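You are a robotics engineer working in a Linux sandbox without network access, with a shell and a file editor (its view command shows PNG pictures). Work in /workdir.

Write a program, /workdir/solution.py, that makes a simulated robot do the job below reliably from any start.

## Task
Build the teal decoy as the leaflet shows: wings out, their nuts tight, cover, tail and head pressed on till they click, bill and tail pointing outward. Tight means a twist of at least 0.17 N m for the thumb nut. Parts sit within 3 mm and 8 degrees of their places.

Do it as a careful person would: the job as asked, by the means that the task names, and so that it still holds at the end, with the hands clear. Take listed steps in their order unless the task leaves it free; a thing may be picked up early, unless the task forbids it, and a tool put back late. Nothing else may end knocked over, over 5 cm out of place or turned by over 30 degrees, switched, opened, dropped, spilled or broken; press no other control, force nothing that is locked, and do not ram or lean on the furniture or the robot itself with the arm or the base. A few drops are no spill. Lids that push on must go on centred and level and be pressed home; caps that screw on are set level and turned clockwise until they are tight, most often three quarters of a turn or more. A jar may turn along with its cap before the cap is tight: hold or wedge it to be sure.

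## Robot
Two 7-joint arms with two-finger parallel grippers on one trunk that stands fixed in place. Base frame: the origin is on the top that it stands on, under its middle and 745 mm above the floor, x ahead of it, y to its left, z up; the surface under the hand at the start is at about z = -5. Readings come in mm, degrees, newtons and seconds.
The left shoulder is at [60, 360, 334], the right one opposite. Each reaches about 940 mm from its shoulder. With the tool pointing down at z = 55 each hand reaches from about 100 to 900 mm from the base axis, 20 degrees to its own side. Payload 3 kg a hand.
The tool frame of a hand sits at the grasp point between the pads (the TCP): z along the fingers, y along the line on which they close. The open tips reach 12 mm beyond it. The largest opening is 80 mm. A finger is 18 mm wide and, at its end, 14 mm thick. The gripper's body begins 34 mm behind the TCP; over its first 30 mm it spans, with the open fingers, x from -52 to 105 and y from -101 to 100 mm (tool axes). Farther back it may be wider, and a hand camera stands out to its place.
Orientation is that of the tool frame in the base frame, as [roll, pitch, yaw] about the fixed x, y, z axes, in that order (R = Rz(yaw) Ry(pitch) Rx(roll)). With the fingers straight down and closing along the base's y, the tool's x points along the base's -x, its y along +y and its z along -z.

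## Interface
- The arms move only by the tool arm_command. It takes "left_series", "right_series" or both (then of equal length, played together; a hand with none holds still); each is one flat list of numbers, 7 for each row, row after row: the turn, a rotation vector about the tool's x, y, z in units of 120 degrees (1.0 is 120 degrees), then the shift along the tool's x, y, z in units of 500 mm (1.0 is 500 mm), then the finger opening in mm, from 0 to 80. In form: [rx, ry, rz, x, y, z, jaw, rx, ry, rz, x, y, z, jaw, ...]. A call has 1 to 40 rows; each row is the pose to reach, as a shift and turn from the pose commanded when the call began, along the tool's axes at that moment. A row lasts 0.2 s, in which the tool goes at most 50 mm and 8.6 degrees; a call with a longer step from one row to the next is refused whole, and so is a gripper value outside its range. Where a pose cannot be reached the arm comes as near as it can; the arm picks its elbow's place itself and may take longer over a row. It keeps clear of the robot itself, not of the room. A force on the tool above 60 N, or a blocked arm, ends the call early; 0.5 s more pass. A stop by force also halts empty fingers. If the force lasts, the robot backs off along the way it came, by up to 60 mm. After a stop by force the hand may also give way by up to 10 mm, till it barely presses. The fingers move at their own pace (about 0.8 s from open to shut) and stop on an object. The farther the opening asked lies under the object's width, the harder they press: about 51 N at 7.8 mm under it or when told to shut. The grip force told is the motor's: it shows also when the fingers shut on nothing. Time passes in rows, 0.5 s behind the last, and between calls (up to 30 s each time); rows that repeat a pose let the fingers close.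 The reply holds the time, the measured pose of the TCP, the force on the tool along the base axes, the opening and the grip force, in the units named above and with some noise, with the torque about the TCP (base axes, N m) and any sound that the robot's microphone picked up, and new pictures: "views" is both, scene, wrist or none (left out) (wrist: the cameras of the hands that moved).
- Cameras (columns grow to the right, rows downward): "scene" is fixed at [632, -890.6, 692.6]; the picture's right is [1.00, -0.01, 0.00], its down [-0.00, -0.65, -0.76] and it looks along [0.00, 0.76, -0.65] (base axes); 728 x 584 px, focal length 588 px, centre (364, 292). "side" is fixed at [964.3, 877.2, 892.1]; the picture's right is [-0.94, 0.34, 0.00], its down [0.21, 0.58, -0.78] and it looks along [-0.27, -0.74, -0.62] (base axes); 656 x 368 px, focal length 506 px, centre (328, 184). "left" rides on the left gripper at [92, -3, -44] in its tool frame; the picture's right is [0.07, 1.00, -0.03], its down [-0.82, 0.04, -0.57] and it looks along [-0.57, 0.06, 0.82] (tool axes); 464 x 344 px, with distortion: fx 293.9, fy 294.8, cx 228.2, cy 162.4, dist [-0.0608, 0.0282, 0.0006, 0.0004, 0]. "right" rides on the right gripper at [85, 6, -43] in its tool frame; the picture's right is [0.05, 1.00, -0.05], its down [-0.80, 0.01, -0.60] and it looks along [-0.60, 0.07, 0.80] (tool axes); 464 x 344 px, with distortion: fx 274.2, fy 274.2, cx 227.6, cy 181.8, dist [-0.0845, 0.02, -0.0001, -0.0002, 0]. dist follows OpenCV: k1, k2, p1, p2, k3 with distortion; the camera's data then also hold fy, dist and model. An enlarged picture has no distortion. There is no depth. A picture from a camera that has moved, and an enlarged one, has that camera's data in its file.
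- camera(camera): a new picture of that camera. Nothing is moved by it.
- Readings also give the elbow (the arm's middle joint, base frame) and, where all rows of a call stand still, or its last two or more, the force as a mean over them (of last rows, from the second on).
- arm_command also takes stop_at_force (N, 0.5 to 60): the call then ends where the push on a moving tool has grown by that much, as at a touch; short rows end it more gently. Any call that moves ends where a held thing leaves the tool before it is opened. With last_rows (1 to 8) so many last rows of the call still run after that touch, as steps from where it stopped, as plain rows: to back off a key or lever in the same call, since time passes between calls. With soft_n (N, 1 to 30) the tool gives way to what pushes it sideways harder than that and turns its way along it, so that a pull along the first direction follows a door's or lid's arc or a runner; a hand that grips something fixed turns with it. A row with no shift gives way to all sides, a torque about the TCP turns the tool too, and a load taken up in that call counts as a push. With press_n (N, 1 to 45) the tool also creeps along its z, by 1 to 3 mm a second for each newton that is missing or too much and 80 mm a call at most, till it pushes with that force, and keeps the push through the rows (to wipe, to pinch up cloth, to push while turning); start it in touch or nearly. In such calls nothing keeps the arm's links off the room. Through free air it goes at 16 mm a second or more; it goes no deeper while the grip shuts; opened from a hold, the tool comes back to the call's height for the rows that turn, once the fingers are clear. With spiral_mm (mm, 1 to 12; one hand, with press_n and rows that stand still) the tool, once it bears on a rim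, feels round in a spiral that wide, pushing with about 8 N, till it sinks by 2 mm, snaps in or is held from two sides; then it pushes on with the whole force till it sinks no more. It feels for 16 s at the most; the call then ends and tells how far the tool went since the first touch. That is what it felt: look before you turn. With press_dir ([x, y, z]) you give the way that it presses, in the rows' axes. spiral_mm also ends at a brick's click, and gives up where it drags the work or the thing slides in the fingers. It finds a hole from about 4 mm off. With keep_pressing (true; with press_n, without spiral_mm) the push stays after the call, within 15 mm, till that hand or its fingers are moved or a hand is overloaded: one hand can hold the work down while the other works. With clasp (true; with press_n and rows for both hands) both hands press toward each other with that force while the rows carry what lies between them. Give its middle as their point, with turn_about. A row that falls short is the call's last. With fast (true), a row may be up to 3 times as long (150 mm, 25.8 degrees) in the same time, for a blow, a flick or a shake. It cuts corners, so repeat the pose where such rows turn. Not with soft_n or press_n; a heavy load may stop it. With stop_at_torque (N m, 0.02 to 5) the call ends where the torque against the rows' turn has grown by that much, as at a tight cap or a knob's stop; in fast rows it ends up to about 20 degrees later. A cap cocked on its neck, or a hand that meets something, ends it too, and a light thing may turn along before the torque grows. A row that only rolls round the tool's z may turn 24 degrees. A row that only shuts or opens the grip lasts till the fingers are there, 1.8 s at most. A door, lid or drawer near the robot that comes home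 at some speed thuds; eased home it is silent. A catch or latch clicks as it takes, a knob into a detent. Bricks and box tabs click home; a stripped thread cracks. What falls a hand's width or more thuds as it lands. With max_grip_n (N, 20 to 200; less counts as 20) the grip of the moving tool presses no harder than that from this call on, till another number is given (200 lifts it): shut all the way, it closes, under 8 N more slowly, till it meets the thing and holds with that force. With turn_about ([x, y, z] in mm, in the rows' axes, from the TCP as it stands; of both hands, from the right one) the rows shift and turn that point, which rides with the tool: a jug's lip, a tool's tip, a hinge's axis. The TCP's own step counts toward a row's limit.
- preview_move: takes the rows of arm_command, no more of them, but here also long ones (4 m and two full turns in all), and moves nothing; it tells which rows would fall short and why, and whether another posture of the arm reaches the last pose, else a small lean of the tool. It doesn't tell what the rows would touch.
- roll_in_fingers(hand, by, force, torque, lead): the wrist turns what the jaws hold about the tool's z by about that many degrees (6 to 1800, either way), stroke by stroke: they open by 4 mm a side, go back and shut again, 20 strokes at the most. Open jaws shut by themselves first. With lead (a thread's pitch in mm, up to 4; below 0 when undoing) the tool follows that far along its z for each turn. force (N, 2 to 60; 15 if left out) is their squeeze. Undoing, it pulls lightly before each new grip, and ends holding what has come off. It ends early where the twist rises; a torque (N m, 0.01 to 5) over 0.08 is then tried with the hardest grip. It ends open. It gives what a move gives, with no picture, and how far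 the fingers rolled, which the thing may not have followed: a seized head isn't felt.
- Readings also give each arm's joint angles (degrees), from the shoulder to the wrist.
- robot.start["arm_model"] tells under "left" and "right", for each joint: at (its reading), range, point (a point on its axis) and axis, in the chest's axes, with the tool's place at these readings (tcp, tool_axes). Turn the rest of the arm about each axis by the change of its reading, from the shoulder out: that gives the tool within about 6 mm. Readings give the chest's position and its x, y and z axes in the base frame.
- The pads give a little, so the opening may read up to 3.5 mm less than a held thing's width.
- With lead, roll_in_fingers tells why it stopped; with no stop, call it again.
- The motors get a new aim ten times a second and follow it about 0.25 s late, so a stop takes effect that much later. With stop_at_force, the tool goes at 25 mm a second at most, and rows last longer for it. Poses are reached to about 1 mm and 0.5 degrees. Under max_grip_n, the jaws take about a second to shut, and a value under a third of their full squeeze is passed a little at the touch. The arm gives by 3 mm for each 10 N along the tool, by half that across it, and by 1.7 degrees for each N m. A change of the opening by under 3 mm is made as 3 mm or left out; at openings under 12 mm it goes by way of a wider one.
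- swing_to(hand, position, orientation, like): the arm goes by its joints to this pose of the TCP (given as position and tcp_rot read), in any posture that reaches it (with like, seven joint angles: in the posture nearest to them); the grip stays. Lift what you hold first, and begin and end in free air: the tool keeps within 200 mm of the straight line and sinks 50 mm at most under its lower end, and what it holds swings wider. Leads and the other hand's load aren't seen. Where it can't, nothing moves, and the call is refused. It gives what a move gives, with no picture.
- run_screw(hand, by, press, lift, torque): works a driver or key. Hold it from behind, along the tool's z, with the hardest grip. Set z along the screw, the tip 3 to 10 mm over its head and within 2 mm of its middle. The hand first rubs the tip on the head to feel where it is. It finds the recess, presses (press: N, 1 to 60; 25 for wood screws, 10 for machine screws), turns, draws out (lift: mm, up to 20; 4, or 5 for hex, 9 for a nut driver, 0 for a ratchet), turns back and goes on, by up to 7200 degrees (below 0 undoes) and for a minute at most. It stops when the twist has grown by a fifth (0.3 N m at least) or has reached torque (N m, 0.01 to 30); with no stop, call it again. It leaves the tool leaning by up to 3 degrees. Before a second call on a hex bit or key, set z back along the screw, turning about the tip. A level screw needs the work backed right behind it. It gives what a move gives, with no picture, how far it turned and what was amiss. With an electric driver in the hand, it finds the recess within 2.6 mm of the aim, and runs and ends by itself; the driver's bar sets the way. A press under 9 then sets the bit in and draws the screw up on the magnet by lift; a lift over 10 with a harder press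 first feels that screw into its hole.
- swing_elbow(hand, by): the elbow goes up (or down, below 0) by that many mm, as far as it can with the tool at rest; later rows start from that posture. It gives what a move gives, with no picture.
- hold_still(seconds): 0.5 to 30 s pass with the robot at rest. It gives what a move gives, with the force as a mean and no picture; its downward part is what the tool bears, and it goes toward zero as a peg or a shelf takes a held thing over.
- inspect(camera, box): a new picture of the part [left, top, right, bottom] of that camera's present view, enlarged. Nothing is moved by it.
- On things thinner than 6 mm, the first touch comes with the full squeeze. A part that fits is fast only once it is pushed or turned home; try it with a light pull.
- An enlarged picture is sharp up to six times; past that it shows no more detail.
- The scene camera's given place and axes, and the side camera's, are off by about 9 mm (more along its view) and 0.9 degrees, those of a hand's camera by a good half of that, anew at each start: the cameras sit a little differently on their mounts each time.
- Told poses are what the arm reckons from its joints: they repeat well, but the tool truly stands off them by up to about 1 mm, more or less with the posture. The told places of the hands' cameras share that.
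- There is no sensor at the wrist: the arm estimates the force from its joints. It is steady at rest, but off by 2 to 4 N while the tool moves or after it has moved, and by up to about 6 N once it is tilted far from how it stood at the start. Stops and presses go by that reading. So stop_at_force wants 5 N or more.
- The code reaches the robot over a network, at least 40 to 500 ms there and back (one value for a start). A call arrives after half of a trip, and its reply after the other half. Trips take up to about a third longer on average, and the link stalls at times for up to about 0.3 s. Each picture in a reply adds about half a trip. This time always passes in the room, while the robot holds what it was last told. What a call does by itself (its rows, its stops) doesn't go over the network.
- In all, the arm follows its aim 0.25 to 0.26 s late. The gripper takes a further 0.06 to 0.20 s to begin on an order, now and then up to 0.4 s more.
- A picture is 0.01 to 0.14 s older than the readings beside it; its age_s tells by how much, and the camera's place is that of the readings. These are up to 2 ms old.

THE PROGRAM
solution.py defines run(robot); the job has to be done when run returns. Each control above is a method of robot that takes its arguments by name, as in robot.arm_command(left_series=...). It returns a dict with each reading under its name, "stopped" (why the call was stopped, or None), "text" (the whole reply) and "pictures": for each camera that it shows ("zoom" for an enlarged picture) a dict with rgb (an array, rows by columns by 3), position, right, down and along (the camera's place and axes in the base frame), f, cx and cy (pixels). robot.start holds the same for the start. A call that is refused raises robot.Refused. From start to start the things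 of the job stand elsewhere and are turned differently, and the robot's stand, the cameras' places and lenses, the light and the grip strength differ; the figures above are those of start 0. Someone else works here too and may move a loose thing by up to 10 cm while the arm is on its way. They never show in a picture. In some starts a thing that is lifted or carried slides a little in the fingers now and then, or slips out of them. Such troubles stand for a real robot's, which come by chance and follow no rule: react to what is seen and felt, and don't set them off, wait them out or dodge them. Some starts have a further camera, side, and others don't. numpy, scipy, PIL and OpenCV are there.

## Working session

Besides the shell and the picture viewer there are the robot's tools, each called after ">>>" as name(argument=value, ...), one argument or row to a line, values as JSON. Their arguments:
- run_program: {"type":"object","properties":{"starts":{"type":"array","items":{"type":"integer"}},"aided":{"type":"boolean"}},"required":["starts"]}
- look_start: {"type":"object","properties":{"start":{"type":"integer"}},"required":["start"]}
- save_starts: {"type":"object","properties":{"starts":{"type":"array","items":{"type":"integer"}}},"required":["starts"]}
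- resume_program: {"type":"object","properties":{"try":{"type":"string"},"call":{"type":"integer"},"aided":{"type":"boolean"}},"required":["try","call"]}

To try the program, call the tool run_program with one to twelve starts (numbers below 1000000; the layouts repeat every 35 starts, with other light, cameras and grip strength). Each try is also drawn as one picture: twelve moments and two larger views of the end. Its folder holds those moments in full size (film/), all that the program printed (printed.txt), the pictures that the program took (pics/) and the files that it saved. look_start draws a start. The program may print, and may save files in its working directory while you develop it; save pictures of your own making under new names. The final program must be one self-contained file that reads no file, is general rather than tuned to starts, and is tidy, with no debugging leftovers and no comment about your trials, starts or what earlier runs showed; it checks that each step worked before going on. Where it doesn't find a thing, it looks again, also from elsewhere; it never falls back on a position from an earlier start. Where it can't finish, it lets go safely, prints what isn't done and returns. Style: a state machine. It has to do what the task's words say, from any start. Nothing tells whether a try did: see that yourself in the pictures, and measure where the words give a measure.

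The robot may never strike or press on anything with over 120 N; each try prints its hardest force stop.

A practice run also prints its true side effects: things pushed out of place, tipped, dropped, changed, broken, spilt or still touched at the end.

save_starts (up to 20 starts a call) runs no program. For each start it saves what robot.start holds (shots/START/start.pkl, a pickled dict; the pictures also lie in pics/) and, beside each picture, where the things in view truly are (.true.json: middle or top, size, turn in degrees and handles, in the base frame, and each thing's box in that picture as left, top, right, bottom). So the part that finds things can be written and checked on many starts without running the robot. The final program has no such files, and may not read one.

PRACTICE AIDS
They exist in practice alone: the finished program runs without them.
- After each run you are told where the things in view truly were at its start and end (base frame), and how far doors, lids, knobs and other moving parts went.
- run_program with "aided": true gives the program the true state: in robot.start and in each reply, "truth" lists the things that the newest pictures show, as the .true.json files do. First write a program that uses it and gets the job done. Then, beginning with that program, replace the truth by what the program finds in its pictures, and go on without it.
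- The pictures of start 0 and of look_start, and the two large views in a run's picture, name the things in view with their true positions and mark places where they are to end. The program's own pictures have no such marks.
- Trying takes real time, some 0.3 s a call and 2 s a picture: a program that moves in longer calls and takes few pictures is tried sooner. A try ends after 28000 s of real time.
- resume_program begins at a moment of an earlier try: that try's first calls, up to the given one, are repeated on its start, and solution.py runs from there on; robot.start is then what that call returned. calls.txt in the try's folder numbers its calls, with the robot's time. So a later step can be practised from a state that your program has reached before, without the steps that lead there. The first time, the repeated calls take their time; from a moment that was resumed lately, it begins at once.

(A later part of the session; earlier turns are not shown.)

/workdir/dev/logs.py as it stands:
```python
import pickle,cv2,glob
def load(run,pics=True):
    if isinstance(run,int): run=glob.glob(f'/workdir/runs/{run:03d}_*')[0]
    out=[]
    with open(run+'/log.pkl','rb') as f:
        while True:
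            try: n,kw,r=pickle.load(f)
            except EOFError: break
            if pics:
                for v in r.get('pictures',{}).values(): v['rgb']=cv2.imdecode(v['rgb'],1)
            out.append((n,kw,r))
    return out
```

>>> run_program(
  starts=[246,247,248,249,250,251,252,253],
)

```text
start 246: the program ran to its end; ended at 1800 s after 484 calls; force stops 0; side effects: none; picture: runs/040_start246/film.png
truly, at the start (base frame, mm): teal decoy body middle [598.0, -22.0, 46.0], turned 11.0 degrees; decoy battery pack middle [623.0, 204.0, 26.0], turned 120.0 degrees; wing motor middle [634.0, 352.0, 32.0], turned -119.0 degrees; remote receiver middle [652.0, 404.0, 27.0], turned -17.0 degrees; decoy wing middle [505.0, -318.0, 16.0], turned -68.0 degrees; decoy wing middle [489.0, -199.0, 18.0], turned 71.0 degrees; back cover middle [582.0, 296.0, 21.0], turned -82.0 degrees; thumb nut middle [607.0, -237.0, 18.0], turned -166.0 degrees; thumb nut middle [636.0, -325.0, 18.0], turned -36.0 degrees; decoy tail middle [436.0, 344.0, 24.0], turned 109.0 degrees; decoy head middle [450.0, 232.0, 27.0], turned -7.0 degrees; wing board middle [521.0, -261.0, 8.0], turned 85.0 degrees; orange parts board middle [556.0, 311.0, 4.0], turned 111.0 degrees
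truly, at the end (base frame, mm): teal decoy body middle [598.0, -26.0, 46.0], turned 12.0 degrees; decoy battery pack middle [572.0, -32.0, 51.0], turned 13.0 degrees; wing motor middle [607.0, -24.0, 57.0], turned -168.0 degrees; remote receiver middle [635.0, -18.0, 61.0], turned -167.0 degrees; decoy wing middle [575.0, 86.0, 76.0], turned 11.0 degrees; decoy wing middle [623.0, -138.0, 76.0], turned 13.0 degrees; back cover middle [599.0, -26.0, 73.0], turned 12.0 degrees; thumb nut middle [581.0, 14.0, 90.0], turned 37.0 degrees; thumb nut middle [600.0, -70.0, 90.0], turned 101.0 degrees; decoy tail middle [706.0, -2.0, 77.0], turned 13.0 degrees; decoy head middle [497.0, -49.0, 93.0], turned 13.0 degrees; orange t-shirt middle [476.0, 667.0, 25.0], its own corners (two of the hem, then the upper outer ends) [[528.0, 543.0, 0.0], [486.0, 767.0, -1.0], [384.0, 657.0, 2.0], [437.0, 588.0, -1.0]], the middle of its top edge [396.0, 688.0, 11.0], 18% lying open; orange parts board middle [556.0, 311.0, 4.0], turned 111.0 degrees; wing board middle [521.0, -261.0, 8.0], turned 85.0 degrees
troubles 1 | The decoy is built. | real 2889 cpu 131 MB 379

start 247: the program ran to its end; ended at 1423 s after 407 calls; force stops 0; side effects: none; picture: runs/040_start247/film.png
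truly, at the start (base frame, mm): teal decoy body middle [547.0, 53.0, 41.0], turned 1.0 degrees; decoy battery pack middle [795.0, 307.0, 7.0], turned -119.0 degrees; wing motor middle [738.0, 370.0, 28.0], turned -62.0 degrees; remote receiver middle [723.0, 289.0, 23.0], turned 164.0 degrees; decoy wing middle [533.0, -362.0, 6.0], turned 130.0 degrees; decoy wing middle [507.0, -213.0, 11.0], turned -68.0 degrees; back cover middle [642.0, 327.0, 17.0], turned -27.0 degrees; thumb nut middle [670.0, -252.0, 11.0], turned -77.0 degrees; thumb nut middle [635.0, -179.0, 11.0], turned -119.0 degrees; decoy tail middle [552.0, 399.0, 21.0], turned 25.0 degrees; decoy head middle [522.0, 299.0, 24.0], turned -61.0 degrees; orange parts board middle [620.0, 356.0, -1.0], turned 90.0 degrees; wing board middle [557.0, -256.0, 1.0], turned 98.0 degrees
truly, at the end (base frame, mm): teal decoy body middle [546.0, 49.0, 41.0], turned -2.0 degrees; decoy battery pack middle [519.0, 50.0, 46.0], turned 178.0 degrees; wing motor middle [555.0, 49.0, 52.0], turned -1.0 degrees; remote receiver middle [584.0, 48.0, 57.0], turned 178.0 degrees; decoy wing middle [550.0, 164.0, 71.0], turned -2.0 degrees; decoy wing middle [543.0, -66.0, 71.0], turned -2.0 degrees; back cover middle [547.0, 49.0, 68.0], turned -2.0 degrees; thumb nut middle [540.0, 93.0, 85.0], turned 131.0 degrees; thumb nut middle [537.0, 6.0, 85.0], turned 47.0 degrees; decoy tail middle [657.0, 46.0, 72.0], turned -2.0 degrees; decoy head middle [443.0, 52.0, 88.0], turned -2.0 degrees; orange t-shirt middle [605.0, 708.0, 20.0], its own corners (two of the hem, then the upper outer ends) [[640.0, 578.0, -5.0], [629.0, 805.0, -6.0], [512.0, 710.0, -3.0], [556.0, 635.0, -6.0]], the middle of its top edge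 [529.0, 739.0, 6.0], 18% lying open; orange parts board middle [620.0, 356.0, -1.0], turned 90.0 degrees; wing board middle [557.0, -256.0, 1.0], turned 98.0 degrees
troubles 0 | The decoy is built. | real 2457 cpu 74 MB 384

start 248: the program ran to its end; ended at 2231 s after 753 calls; force stops 0; side effects: none; picture: runs/040_start248/film.png
truly, at the start (base frame, mm): teal decoy body middle [552.0, 47.0, 38.0], turned -98.0 degrees; decoy battery pack middle [629.0, 179.0, 6.0], turned 15.0 degrees; wing motor middle [584.0, 444.0, 13.0], turned 116.0 degrees; remote receiver middle [659.0, 338.0, 21.0], turned -162.0 degrees; decoy wing middle [535.0, -258.0, 8.0], turned -82.0 degrees; decoy wing middle [545.0, -159.0, 9.0], turned -89.0 degrees; back cover middle [616.0, 302.0, 15.0], turned 135.0 degrees; thumb nut middle [673.0, -240.0, 10.0], turned 12.0 degrees; thumb nut middle [703.0, -160.0, 10.0], turned -53.0 degrees; decoy tail middle [460.0, 342.0, 19.0], turned -16.0 degrees; decoy head middle [441.0, 265.0, 12.0], turned -76.0 degrees; orange parts board middle [580.0, 318.0, -2.0], turned 107.0 degrees; wing board middle [567.0, -224.0, 0.0], turned 77.0 degrees
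truly, at the end (base frame, mm): teal decoy body middle [550.0, 46.0, 38.0], turned -101.0 degrees; decoy battery pack middle [555.0, 72.0, 43.0], turned 80.0 degrees; wing motor middle [549.0, 38.0, 49.0], turned -101.0 degrees; remote receiver middle [543.0, 10.0, 53.0], turned 79.0 degrees; decoy wing middle [659.0, 24.0, 67.0], turned -102.0 degrees; decoy wing middle [441.0, 68.0, 67.0], turned -102.0 degrees; back cover middle [550.0, 45.0, 65.0], turned 79.0 degrees; thumb nut middle [593.0, 45.0, 81.0], turned -130.0 degrees; thumb nut middle [510.0, 61.0, 81.0], turned 139.0 degrees; decoy tail middle [530.0, -59.0, 68.0], turned -101.0 degrees; decoy head middle [569.0, 144.0, 84.0], turned -100.0 degrees; orange t-shirt middle [531.0, 720.0, 19.0], its own corners (two of the hem, then the upper outer ends) [[577.0, 593.0, -7.0], [547.0, 819.0, -7.0], [438.0, 714.0, -5.0], [488.0, 643.0, -7.0]], the middle of its top edge [453.0, 745.0, 4.0], 18% lying open; orange parts board middle [580.0, 318.0, -2.0], turned 107.0 degrees; wing board middle [567.0, -224.0, 0.0], turned 77.0 degrees
troubles 6 | The decoy is built. | real 3648 cpu 223 MB 391

start 249: the program ran to its end; ended at 1609 s after 493 calls; force stops 0; side effects: none; picture: runs/040_start249/film.png
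truly, at the start (base frame, mm): teal decoy body middle [501.0, 40.0, 45.0], turned -44.0 degrees; decoy battery pack middle [693.0, 247.0, 37.0], turned -31.0 degrees; wing motor middle [618.0, 388.0, 32.0], turned 81.0 degrees; remote receiver middle [744.0, 333.0, 10.0], turned 102.0 degrees; decoy wing middle [392.0, -356.0, 13.0], turned 69.0 degrees; decoy wing middle [451.0, -212.0, 15.0], turned 77.0 degrees; back cover middle [596.0, 323.0, 21.0], turned 14.0 degrees; thumb nut middle [620.0, -220.0, 15.0], turned -139.0 degrees; thumb nut middle [529.0, -286.0, 15.0], turned -89.0 degrees; decoy tail middle [483.0, 351.0, 24.0], turned 116.0 degrees; decoy head middle [553.0, 236.0, 41.0], turned -172.0 degrees; orange parts board middle [586.0, 305.0, 3.0], turned 96.0 degrees; wing board middle [488.0, -273.0, 5.0], turned 79.0 degrees
truly, at the end (base frame, mm): teal decoy body middle [501.0, 36.0, 45.0], turned -46.0 degrees; decoy battery pack middle [481.0, 56.0, 50.0], turned -46.0 degrees; wing motor middle [507.0, 30.0, 56.0], turned 134.0 degrees; remote receiver middle [526.0, 9.0, 61.0], turned -45.0 degrees; decoy wing middle [583.0, 116.0, 75.0], turned -46.0 degrees; decoy wing middle [418.0, -45.0, 75.0], turned -46.0 degrees; back cover middle [501.0, 35.0, 72.0], turned -46.0 degrees; thumb nut middle [526.0, 72.0, 89.0], turned -149.0 degrees; thumb nut middle [464.0, 11.0, 89.0], turned -107.0 degrees; decoy tail middle [578.0, -43.0, 76.0], turned -46.0 degrees; decoy head middle [428.0, 110.0, 92.0], turned -46.0 degrees; orange t-shirt middle [556.0, 684.0, 24.0], its own corners (two of the hem, then the upper outer ends) [[595.0, 555.0, -1.0], [577.0, 782.0, -2.0], [463.0, 683.0, 1.0], [509.0, 609.0, -2.0]], the middle of its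 top edge [480.0, 713.0, 10.0], 18% lying open; orange parts board middle [586.0, 305.0, 3.0], turned 96.0 degrees; wing board middle [488.0, -273.0, 5.0], turned 79.0 degrees
troubles 1 | The decoy is built. | real 2611 cpu 89 MB 385

start 250: the program ran to its end; ended at 1701 s after 527 calls; force stops 0; side effects: none; picture: runs/040_start250/film.png
truly, at the start (base frame, mm): teal decoy body middle [467.0, -83.0, 41.0], turned -162.0 degrees; decoy battery pack middle [634.0, 380.0, 32.0], turned -41.0 degrees; wing motor middle [690.0, 228.0, 26.0], turned -37.0 degrees; remote receiver middle [638.0, 236.0, 21.0], turned 82.0 degrees; decoy wing middle [613.0, -312.0, 9.0], turned 114.0 degrees; decoy wing middle [584.0, -217.0, 9.0], turned -63.0 degrees; back cover middle [478.0, 112.0, 4.0], turned -5.0 degrees; thumb nut middle [715.0, -379.0, -1.0], turned -127.0 degrees; thumb nut middle [687.0, -172.0, 10.0], turned 152.0 degrees; decoy tail middle [470.0, 312.0, 18.0], turned -92.0 degrees; decoy head middle [604.0, 112.0, 10.0], turned -95.0 degrees; wing board middle [614.0, -246.0, 0.0], turned 106.0 degrees; orange parts board middle [559.0, 281.0, -3.0], turned 98.0 degrees; decoy leaflet middle [202.0, -48.0, 124.0], turned 94.0 degrees
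truly, at the end (base frame, mm): teal decoy body middle [467.0, -84.0, 41.0], turned -164.0 degrees; decoy battery pack middle [494.0, -77.0, 46.0], turned -164.0 degrees; wing motor middle [458.0, -86.0, 52.0], turned -164.0 degrees; remote receiver middle [429.0, -95.0, 57.0], turned 15.0 degrees; decoy wing middle [498.0, -198.0, 72.0], turned -165.0 degrees; decoy wing middle [435.0, 31.0, 72.0], turned -165.0 degrees; back cover middle [466.0, -84.0, 69.0], turned -164.0 degrees; thumb nut middle [462.0, -38.0, 87.0], turned 134.0 degrees; thumb nut middle [486.0, -125.0, 87.0], turned 46.0 degrees; decoy tail middle [357.0, -114.0, 73.0], turned -164.0 degrees; decoy head middle [570.0, -55.0, 90.0], turned -164.0 degrees; orange t-shirt middle [490.0, 646.0, 19.0], its own corners (two of the hem, then the upper outer ends) [[545.0, 522.0, -7.0], [498.0, 745.0, -7.0], [398.0, 633.0, -5.0], [453.0, 566.0, -7.0]], the middle of its top edge [410.0, 665.0, 4.0], 18% lying open; orange parts board middle [559.0, 281.0, -3.0], turned 98.0 degrees; wing board middle [614.0, -246.0, 0.0], turned 106.0 degrees
truly, parts that move: brown card box right front ear turns from 90 (shut) to 0 (open) degrees: -0 at the start, -0 to -0 on the way, -0 at the end; brown card box inner wall turns from 90 (shut) to 0 (open) degrees: -0 at the start, -0 to -0 on the way, -0 at the end
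troubles 2 | The decoy is built. | real 2878 cpu 141 MB 381

start 251: the program ran to its end; ended at 1591 s after 452 calls; force stops 0; side effects: none; picture: runs/040_start251/film.png
truly, at the start (base frame, mm): teal decoy body middle [588.0, 41.0, 46.0], turned 160.0 degrees; decoy battery pack middle [710.0, 342.0, 25.0], turned -11.0 degrees; wing motor middle [653.0, 417.0, 32.0], turned 18.0 degrees; remote receiver middle [646.0, 222.0, 15.0], turned -103.0 degrees; decoy wing middle [513.0, -282.0, 12.0], turned -175.0 degrees; decoy wing middle [537.0, -133.0, 15.0], turned 83.0 degrees; back cover middle [578.0, 293.0, 22.0], turned 124.0 degrees; thumb nut middle [642.0, -190.0, 16.0], turned 27.0 degrees; thumb nut middle [638.0, -270.0, 16.0], turned -129.0 degrees; decoy tail middle [468.0, 389.0, 25.0], turned -75.0 degrees; decoy head middle [488.0, 285.0, 28.0], turned 147.0 degrees; orange parts board middle [553.0, 349.0, 4.0], turned 93.0 degrees; wing board middle [544.0, -226.0, 6.0], turned 70.0 degrees; decoy leaflet middle [169.0, 25.0, 130.0], turned 86.0 degrees; orange t-shirt middle [535.0, 713.0, 25.0], its own corners (two of the hem, then the upper outer ends) [[576.0, 584.0, -1.0], [556.0, 811.0, -1.0], [443.0, 711.0, 1.0], [489.0, 637.0, -2.0]], the middle of its top edge [458.0, 741.0, 10.0], 18% lying open
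truly, at the end (base frame, mm): teal decoy body middle [587.0, 37.0, 46.0], turned 157.0 degrees; decoy battery pack middle [612.0, 26.0, 50.0], turned -23.0 degrees; wing motor middle [579.0, 40.0, 56.0], turned -23.0 degrees; remote receiver middle [553.0, 52.0, 61.0], turned -23.0 degrees; decoy wing middle [541.0, -68.0, 76.0], turned 156.0 degrees; decoy wing middle [633.0, 143.0, 76.0], turned 156.0 degrees; back cover middle [586.0, 37.0, 73.0], turned 157.0 degrees; thumb nut middle [578.0, -6.0, 90.0], turned -103.0 degrees; thumb nut middle [611.0, 74.0, 90.0], turned 129.0 degrees; decoy tail middle [485.0, 80.0, 76.0], turned 157.0 degrees; decoy head middle [683.0, -3.0, 93.0], turned 157.0 degrees; orange t-shirt middle [535.0, 713.0, 25.0], its own corners (two of the hem, then the upper outer ends) [[576.0, 584.0, -1.0], [556.0, 811.0, -1.0], [443.0, 711.0, 1.0], [489.0, 637.0, -2.0]], the middle of its top edge [458.0, 741.0, 10.0], 18% lying open; orange parts board middle [553.0, 349.0, 4.0], turned 93.0 degrees; wing board middle [548.0, -225.0, 6.0], turned 70.0 degrees
troubles 1 | The decoy is built. | real 2559 cpu 91 MB 377

start 252: the program ran to its end; ended at 1533 s after 443 calls; force stops 0; side effects: none; picture: runs/040_start252/film.png
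truly, at the start (base frame, mm): teal decoy body middle [602.0, -20.0, 44.0], turned 19.0 degrees; decoy battery pack middle [629.0, 192.0, 35.0], turned 80.0 degrees; wing motor middle [675.0, 326.0, 29.0], turned 118.0 degrees; remote receiver middle [581.0, 355.0, 25.0], turned 165.0 degrees; decoy wing middle [546.0, -306.0, 15.0], turned -80.0 degrees; decoy wing middle [573.0, -200.0, 14.0], turned 70.0 degrees; back cover middle [515.0, 143.0, 14.0], turned 11.0 degrees; thumb nut middle [733.0, -244.0, 7.0], turned 82.0 degrees; thumb nut middle [666.0, -297.0, 15.0], turned -1.0 degrees; decoy tail middle [456.0, 312.0, 22.0], turned 58.0 degrees; decoy head middle [467.0, 235.0, 25.0], turned -17.0 degrees; orange parts board middle [548.0, 268.0, 1.0], turned 80.0 degrees; wing board middle [582.0, -268.0, 5.0], turned 83.0 degrees; decoy leaflet middle [192.0, -23.0, 128.0], turned 95.0 degrees
truly, at the end (base frame, mm): teal decoy body middle [601.0, -22.0, 44.0], turned 19.0 degrees; decoy battery pack middle [576.0, -31.0, 48.0], turned 19.0 degrees; wing motor middle [608.0, -18.0, 54.0], turned 19.0 degrees; remote receiver middle [636.0, -9.0, 59.0], turned 19.0 degrees; decoy wing middle [564.0, 87.0, 73.0], turned 19.0 degrees; decoy wing middle [639.0, -130.0, 73.0], turned 19.0 degrees; back cover middle [602.0, -21.0, 71.0], turned -161.0 degrees; thumb nut middle [608.0, -65.0, 87.0], turned 151.0 degrees; thumb nut middle [579.0, 17.0, 87.0], turned -62.0 degrees; decoy tail middle [705.0, 15.0, 74.0], turned 19.0 degrees; decoy head middle [503.0, -55.0, 90.0], turned 19.0 degrees; orange t-shirt middle [478.0, 679.0, 23.0], its own corners (two of the hem, then the upper outer ends) [[532.0, 555.0, -3.0], [487.0, 778.0, -3.0], [386.0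, 667.0, -1.0], [440.0, 599.0, -4.0]], the middle of its top edge [398.0, 698.0, 8.0], 18% lying open; orange parts board middle [548.0, 268.0, 1.0], turned 80.0 degrees; wing board middle [582.0, -268.0, 5.0], turned 83.0 degrees
truly, parts that move: brown card box right front ear turns from 90 (shut) to 0 (open) degrees: -0 at the start, -0 to -0 on the way, -0 at the end; brown card box front wall turns from 90 (shut) to 0 (open) degrees: -0 at the start, -0 to -0 on the way, -0 at the end; brown card box wall top turns from 90 (shut) to 0 (open) degrees: -0 at the start, -0 to -0 on the way, -0 at the end
troubles 0 | The decoy is built. | real 2622 cpu 115 MB 376

start 253: the program ran to its end; ended at 1705 s after 476 calls; force stops 0; side effects: none; picture: runs/040_start253/film.png
truly, at the start (base frame, mm): teal decoy body middle [668.0, 52.0, 47.0], turned -94.0 degrees; decoy battery pack middle [691.0, 421.0, 39.0], turned 59.0 degrees; wing motor middle [766.0, 389.0, 14.0], turned -66.0 degrees; remote receiver middle [680.0, 214.0, 15.0], turned 86.0 degrees; decoy wing middle [546.0, -309.0, 17.0], turned 120.0 degrees; decoy wing middle [513.0, -197.0, 16.0], turned 93.0 degrees; back cover middle [594.0, 328.0, 22.0], turned 118.0 degrees; thumb nut middle [709.0, -166.0, 5.0], turned 24.0 degrees; thumb nut middle [698.0, -242.0, 5.0], turned -43.0 degrees; decoy tail middle [501.0, 387.0, 26.0], turned 55.0 degrees; decoy head middle [527.0, 202.0, 16.0], turned -117.0 degrees; orange parts board middle [574.0, 343.0, 4.0], turned 91.0 degrees; wing board middle [546.0, -265.0, 7.0], turned 99.0 degrees
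truly, at the end (base frame, mm): teal decoy body middle [667.0, 51.0, 47.0], turned -97.0 degrees; decoy battery pack middle [670.0, 79.0, 52.0], turned 84.0 degrees; wing motor middle [666.0, 43.0, 58.0], turned 83.0 degrees; remote receiver middle [662.0, 12.0, 63.0], turned 83.0 degrees; decoy wing middle [784.0, 37.0, 78.0], turned -97.0 degrees; decoy wing middle [549.0, 65.0, 78.0], turned -97.0 degrees; back cover middle [666.0, 50.0, 75.0], turned 84.0 degrees; thumb nut middle [712.0, 54.0, 92.0], turned -94.0 degrees; thumb nut middle [623.0, 64.0, 92.0], turned -99.0 degrees; decoy tail middle [654.0, -62.0, 79.0], turned -97.0 degrees; decoy head middle [679.0, 157.0, 95.0], turned -96.0 degrees; orange t-shirt middle [521.0, 698.0, 25.0], its own corners (two of the hem, then the upper outer ends) [[571.0, 572.0, -1.0], [534.0, 797.0, -1.0], [429.0, 689.0, 1.0], [481.0, 619.0, -2.0]], the middle of its top edge [443.0, 720.0, 10.0], 18% lying open; orange parts board middle [574.0, 343.0, 4.0], turned 91.0 degrees; wing board middle [546.0, -265.0, 7.0], turned 99.0 degrees
truly, parts that move: brown card box lid flap turns from 90 (shut) to 0 (open) degrees: -0 at the start, -0 to -0 on the way, -0 at the end; brown card box right lid wing turns from 90 (shut) to 0 (open) degrees: 0 at the start, 0 to 0 on the way, 0 at the end
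troubles 0 | The decoy is built. | real 2702 cpu 82 MB 379
```

```bash
cd /workdir && python3 dev/sum.py 040; cat runs/040_start248/out.txt | cut -c1-200 | head -150
```

```text
== 040_start246
  cal 0.65 found 0.48 exam 0.65 last 0.07 body 0.41 held 0.60 check 0.56 | handovers 1 asides 1 shoves 0 doubtful 0 presses 1 screws 2
   PICK cover  #139 t=419 -> the cover is not where it was
   tighten  right nut  #314 t=1051 wedged True rose ['45.0', '45.0', '45.0', '45.0', '45.0', '45.0', '45.0', '45.0', '45.0', '45.0', '19.0', '7.0'] body turned -0.0
   tighten  left nut  #381 t=1436 wedged True rose ['45.0', '45.0', '45.0', '45.0', '45.0', '45.0', '45.0', '28.0', '45.0', '15.0'] body turned 1.1
== 040_start247
  cal 0.67 found 0.52 exam 0.69 last 0.65 body 0.50 held 0.63 check 0.59 | handovers 2 asides 0 shoves 0 doubtful 0 presses 0 screws 2
   tighten  right nut  #251 t=826 wedged True rose ['45.0', '45.0', '20.0', '10.0'] body turned 0.9
   tighten  left nut  #306 t=1143 wedged True rose ['45.0', '45.0', '45.0', '20.0', '10.0'] body turned -0.1
== 040_start248
  cal 0.69 found 0.43 exam 0.67 last 0.03 body 0.49 held 0.58 check 0.62 | handovers 4 asides 2 shoves 0 doubtful 0 presses 1 screws 2
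   PICK battery  #71 t=186 -> the battery is not where it was
   SET_ASIDE battery  #127 t=318 -> the battery slipped out of the right hand
   ALIGN motor  #216 t=546 -> the motor slipped out of the left hand
   ALIGN tail  #553 t=1742 -> the tail has slid in the fingers
   SET_ASIDE tail  #568 t=1799 -> the tail slipped out of the left hand
   HAND_OVER head  #658 t=2017 -> the head slipped out of the right hand
   tighten  right nut  #442 t=1222 wedged True rose ['45.0', '45.0', '45.0', '45.0', '45.0', '45.0', '45.0', '45.0', '11.0', '15.0'] body turned -1.1
   tighten  left nut  #508 t=1572 wedged True rose ['45.0', '45.0', '45.0', '45.0', '45.0', '45.0', '45.0', '45.0', '45.0', '29.0', '10.0'] body turned -0.7
== 040_start249
  cal 0.66 found 0.58 exam 0.67 last 0.65 body 0.51 held 0.65 check 0.63 | handovers 1 asides 1 shoves 0 doubtful 0 presses 0 screws 2
   PICK left wing  #221 t=577 -> the left wing slipped out of the left hand
   tighten  right nut  #329 t=955 wedged True rose ['45.0', '45.0', '45.0', '45.0', '45.0', '45.0', '11.0', '24.0'] body turned 0.2
   tighten  left nut  #386 t=1279 wedged True rose ['45.0', '45.0', '45.0', '45.0', '45.0', '45.0', '45.0', '45.0', '2.0', '25.0'] body turned -1.2
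== 040_start250
  cal 0.65 found 0.47 exam 0.71 last 0.02 body 0.53 held 0.61 check 0.60 | handovers 2 asides 1 shoves 0 doubtful 0 presses 0 screws 2
   PICK motor  #95 t=240 -> the motor is not where it was
   HAND_OVER head  #433 t=1492 -> the head slipped out of the left hand
   tighten  right nut  #312 t=944 wedged True rose ['45.0', '45.0', '45.0', '10.0', '1.0'] body turned -1.6
   tighten  left nut  #362 t=1266 wedged True rose ['45.0', '45.0', '45.0', '45.0', '10.0', '10.0'] body turned -0.7
== 040_start251
  cal 0.67 found 0.52 exam 0.71 last 0.68 body 0.16 held 0.57 check 0.65 | handovers 1 asides 1 shoves 0 doubtful 0 presses 0 screws 2
   CHECK right nut  #268 t=855 -> the body is not where it was
   tighten  right nut  #288 t=926 wedged True rose ['45.0', '45.0', '45.0', '45.0', '45.0', '45.0', '45.0', '11.0', '19.0'] body turned -0.4
   tighten  left nut  #346 t=1268 wedged True rose ['45.0', '45.0', '45.0', '45.0', '45.0', '20.0', '11.0'] body turned 2.7
== 040_start252
  cal 0.69 found 0.43 exam 0.68 last 0.62 body 0.49 held 0.63 check 0.60 | handovers 1 asides 2 shoves 0 doubtful 0 presses 1 screws 2
   tighten  right nut  #288 t=894 wedged True rose ['45.0', '45.0', '45.0', '45.0', '45.0', '45.0', '29.0', '10.0'] body turned 0.3
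   tighten  left nut  #348 t=1265 wedged True rose ['45.0', '45.0', '45.0', '29.0', '10.0'] body turned 1.0
== 040_start253
  cal 0.71 found 0.58 exam 0.67 last 0.63 body 0.51 held 0.57 check 0.50 | handovers 2 asides 1 shoves 0 doubtful 0 presses 2 screws 2
   tighten  right nut  #269 t=872 wedged True rose ['45.0', '45.0', '45.0', '45.0', '45.0', '45.0', '45.0', '10.0', '10.0'] body turned -1.2
   tighten  left nut  #333 t=1280 wedged True rose ['45.0', '45.0', '45.0', '45.0', '28.0', '7.0'] body turned -1.6
SURVEY   #2 t=0
   calibrated 0.69 0.971 [551.65  46.37  53.79]
   found right wing 0.70 [ 535.69 -257.28    7.76] 3
   found left wing 0.72 [ 545.01 -158.47    9.82] 0
   found cover 0.75 [615.45 303.23  16.31] 1
   found head 0.56 [441.   265.42  12.28] 116
   found tail 0.64 [459.88 342.66  19.61] 1
   found battery 0.63 [629.02 179.87   6.52] 90
   found motor 0.54 [584.03 444.47  11.51] 1
   found receiver 0.44 [657.86 337.79  21.74] 179
   found right nut 0.66 [ 703.42 -159.34    9.87] 1
   found left nut 0.66 [ 673.63 -239.3     9.22] 3
CHOOSE   #67 t=146
EXAMINE battery  #67 t=146
   examined 0.82 [628.91 179.92   6.24] 90.0
PLAN battery  #71 t=186
   plan False [('left', 2.0, 1.2, 0), ('right', 2.3, 2.5, 60), ('right', 2.3, 2.5, 0)]
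PICK battery  #71 t=186
   last look 0.03 [-0.41 -0.14  0.01  0.    0.   -0.05]
Trouble: the battery is not where it was
RECOVER battery  #73 t=192
   body anew [0.64 0.43 0.64 0.44 0.64 0.43 0.44 0.64] [-0.6   0.27 -0.2   0.01  0.    0.04]
SEARCH battery  #80 t=213
   found right wing 0.70 [ 535.64 -257.16    8.13] 4
   found left wing 0.72 [ 545.08 -158.33    9.46] 0
   found cover 0.79 [614.83 302.49  16.83] 0
   found head 0.59 [440.87 265.36  12.29] 116
   found tail 0.67 [459.77 342.53  19.8 ] 1
   found motor 0.53 [583.81 444.1   12.06] 1
   found receiver 0.43 [657.63 337.67  21.79] 179
   found right nut 0.66 [ 673.21 -239.26   10.14] 3
   found left nut 0.66 [ 703.36 -159.26   10.03] 1
   found battery 0.69 [686.37 109.04   6.39] 90
CHOOSE battery  #114 t=255
EXAMINE battery  #114 t=255
   examined 0.83 [686.37 109.24   6.16] 90.0
PLAN battery  #118 t=294
   plan True [('right', 1.9, 9.4, 0), ('right', 1.8, 5.9, 0)]
PICK battery  #118 t=294
   last look 0.77 [ 0.32 -0.43  0.35 -0.04 -0.14  0.01]
   took 54.1 54.3 [ 2.1  1.6 -0.1] [0.58 0.21]
   lifted [ 1.2 -2.7 -2.4]
SET_ASIDE battery  #127 t=318
      [129 arm_command] stopped in row 1 (right hand): the held thing left the tool; the commanded pose is now the measured one
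Trouble: the battery slipped out of the right hand
RECOVER battery  #129 t=325
   body anew [0.64 0.43 0.64 0.43 0.64 0.43 0.43 0.64] [ 0.14 -0.04  0.   -0.   -0.   -0.01]
SEARCH battery  #138 t=348
   found right wing 0.74 [ 535.54 -256.93    7.77] 3
   found left wing 0.72 [ 545.01 -158.29    9.58] 0
   found cover 0.68 [615.68 303.    15.28] 2
   found head 0.56 [441.03 265.35  12.88] 116
   found tail 0.63 [459.82 342.54  20.  ] 1
   found motor 0.49 [583.9  444.29  10.6 ] 0
   found receiver 0.50 [657.86 337.91  21.71] 180
   found right nut 0.69 [ 673.12 -239.38   10.05] 2
   found left nut 0.66 [ 703.72 -159.44    9.52] 1
   found battery 0.71 [397.96 125.15   6.93] 89
CHOOSE battery  #170 t=387
EXAMINE battery  #170 t=387
   examined 0.84 [397.8  125.42   6.08] 90.0
PLAN battery  #174 t=429
   plan False [('right', 1.2, 7.1, 15), ('left', 2.3, 2.9, 36), ('left', 2.3, 2.9, 5)]
PICK battery  #174 t=429
   last look 0.84 [-0.07 -0.47  0.16 -0.05 -0.05 -0.2 ]
   took 27.0 27.0 [ 0.8  2.9 -0.5] [0.43 0.57]
   lifted [ 0.4 -0.6 -0.9]
HAND_OVER battery  #182 t=452
   held merit - 0.81 [-0.29  0.11  0.38 -0.19 -0.09 -0.19]
   took 26.2 27.0 [ 0.8  2.4 -2.4] [0.61 0.37]
ALIGN battery  #193 t=485
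   body merit 0.61 [ 0.79 -0.27 -0.01 -0.   -0.    0.08]
   body merit 0.59 [-0.5   0.3   0.13  0.01 -0.01 -0.05]
   held merit - 0.77 [ 0.72 -0.33 -0.19 -0.16  0.06  0.  ]
SEAT battery  #198 t=498
      [199 arm_command] stopped in row 34 (left hand): the force on the tool changed by as much as was asked; the commanded pose now lies on the row's line, as far along as the tool got
   short 0.2 [ 0.9 -0.3 -0.7] [ 0.31 -0.35  0.23]
CHECK battery  #201 t=508
   body merit 0.65 [-0.25 -0.5  -0.12 -0.    0.01 -0.12]
   body merit 0.62 [-0.09 -0.02  0.13  0.01 -0.    0.04]
   check 0.77 [ 0.28 -0.36  0.07 -0.34 -0.12  0.18]
CHOOSE battery  #206 t=522
EXAMINE motor  #206 t=522
   examined 0.77 [583.61 443.86  12.97] 0.2
PLAN motor  #210 t=533
   plan False [('left', 0.4, 25.5, 5), ('left', 1.6, 2.1, 5)]
PICK motor  #210 t=533
   last look 0.79 [ 0.03  0.06  0.52  0.11 -0.01 -0.11]
   took 31.1 31.7 [-0.8 -1.8 -0.6] [0.39 0.28]
   lifted [ 2.3 -0.1 -1.4]
ALIGN motor  #216 t=546
      [217 arm_command] heard: thud | stopped in row 12 (left hand): the held thing left the tool; the commanded pose is now the measured one
Trouble: the motor slipped out of the left hand
RECOVER motor  #217 t=549
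   body anew [0.57 0.37 0.57 0.37 0.57 0.37 0.57 0.37] [-0.25  0.35  0.02 -0.01 -0.01 -0.03]
SEARCH motor  #226 t=579
   found right wing 0.70 [ 535.66 -257.19    7.97] 4
   found left wing 0.72 [ 545.18 -158.3     9.34] 0
   found cover 0.73 [615.25 303.13  16.26] 1
   found head 0.53 [440.93 265.61  12.56] 116
   found tail 0.66 [459.85 342.74  19.89] 1
   found receiver 0.48 [658.01 337.83  21.33] 179
   found right nut 0.67 [ 673.22 -239.34   10.05] 2
   found left nut 0.66 [ 703.49 -159.29    9.96] 1
   found motor 0.56 [688.98 212.88   5.38] 91
CHOOSE motor  #258 t=615
EXAMINE motor  #258 t=615
   examined 0.77 [687.57 213.57   8.51] 90.0
PLAN motor  #262 t=651
   plan False [('left', 2.0, 2.8, 15), ('right', 3.5, 2.1, 72), ('right', 3.5, 2.1, 5)]
PICK motor  #262 t=651
   last look 0.84 [-0.01  0.25 -0.55 -0.02  0.07  0.06]
   took 26.2 26.1 [ 1.3 -1.1  0.7] [0.61 0.33]
   lifted [-0.9  1.6 -0.9]
HAND_OVER motor  #269 t=665
   held merit - 0.80 [-1.    0.7   0.42 -0.03 -0.04  0.25]
   took 31.1 31.7 [ 1.1  4.3 -0.2] [0.29 0.1 ]
ALIGN motor  #281 t=705
   body merit 0.64 [ 0.37 -0.02 -0.45  0.02  0.01  0.02]
   body merit 0.66 [ 0.25 -0.42  0.43 -0.01 -0.    0.01]
   held merit - 0.77 [ 0.03  0.34 -0.15  0.05  0.01 -0.08]
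SEAT motor  #286 t=720
      [287 arm_command] stopped in row 29 (right hand): the force on the tool changed by as much as was asked; the commanded pose now lies on the row's line, as far along as the tool got
   short 0.1 [1.3 1.5 0. ] [-0.18  0.35  0.14]
CHECK motor  #289 t=730
   body merit 0.61 [ 0.18 -0.15  0.35 -0.01 -0.   -0.03]
   body merit 0.68 [-0.01 -0.05 -0.51  0.   -0.03  0.02]
   check 0.74 [ 0.35  0.29 -0.02  0.11  0.   -0.32]
CHOOSE motor  #294 t=744
EXAMINE receiver  #294 t=744
   examined 0.82 [657.89 338.08  21.18] 0.2
PLAN receiver  #301 t=765
   plan False [('left', 0.5, 12.5, 0), ('left', 0.9, 4.4, 0)]
PICK receiver  #301 t=765
   last look 0.82 [ 0.02 -0.09 -0.07 -0.05  0.04  0.08]
   took 23.3 24.3 [-0.2  0.8  0.2] [0.49 0.55]
   lifted [ 0.  -0.4 -1.2]
ALIGN receiver  #308 t=777
   body merit 0.59 [ 0.16  0.31  0.26  0.01  0.01 -0.05]
   body merit 0.68 [-0.3   0.65  0.16 -0.01  0.01 -0.04]
   held merit - 0.81 [ 0.62 -0.47 -0.2   0.14 -0.19  0.2 ]
SEAT receiver  #313 t=793
      [314 arm_command] stopped in row 24 (left hand): the force on the tool changed by as much as was asked; the commanded pose now lies on the row's line, as far along as the tool got
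   short 0.3 [ 0.6 -0.6 -1.4] [-0.02 -0.27  0.31]
CHECK receiver  #316 t=801
   body merit 0.65 [-0.19 -0.08 -0.52  0.    0.01  0.02]
   body merit 0.66 [-0.1  -0.49  0.45  0.03  0.   -0.01]
   check 0.71 [ 0.13 -0.    0.03 -0.47 -0.17 -0.3 ]
CHOOSE receiver  #321 t=816
EXAMINE cover  #321 t=816
```

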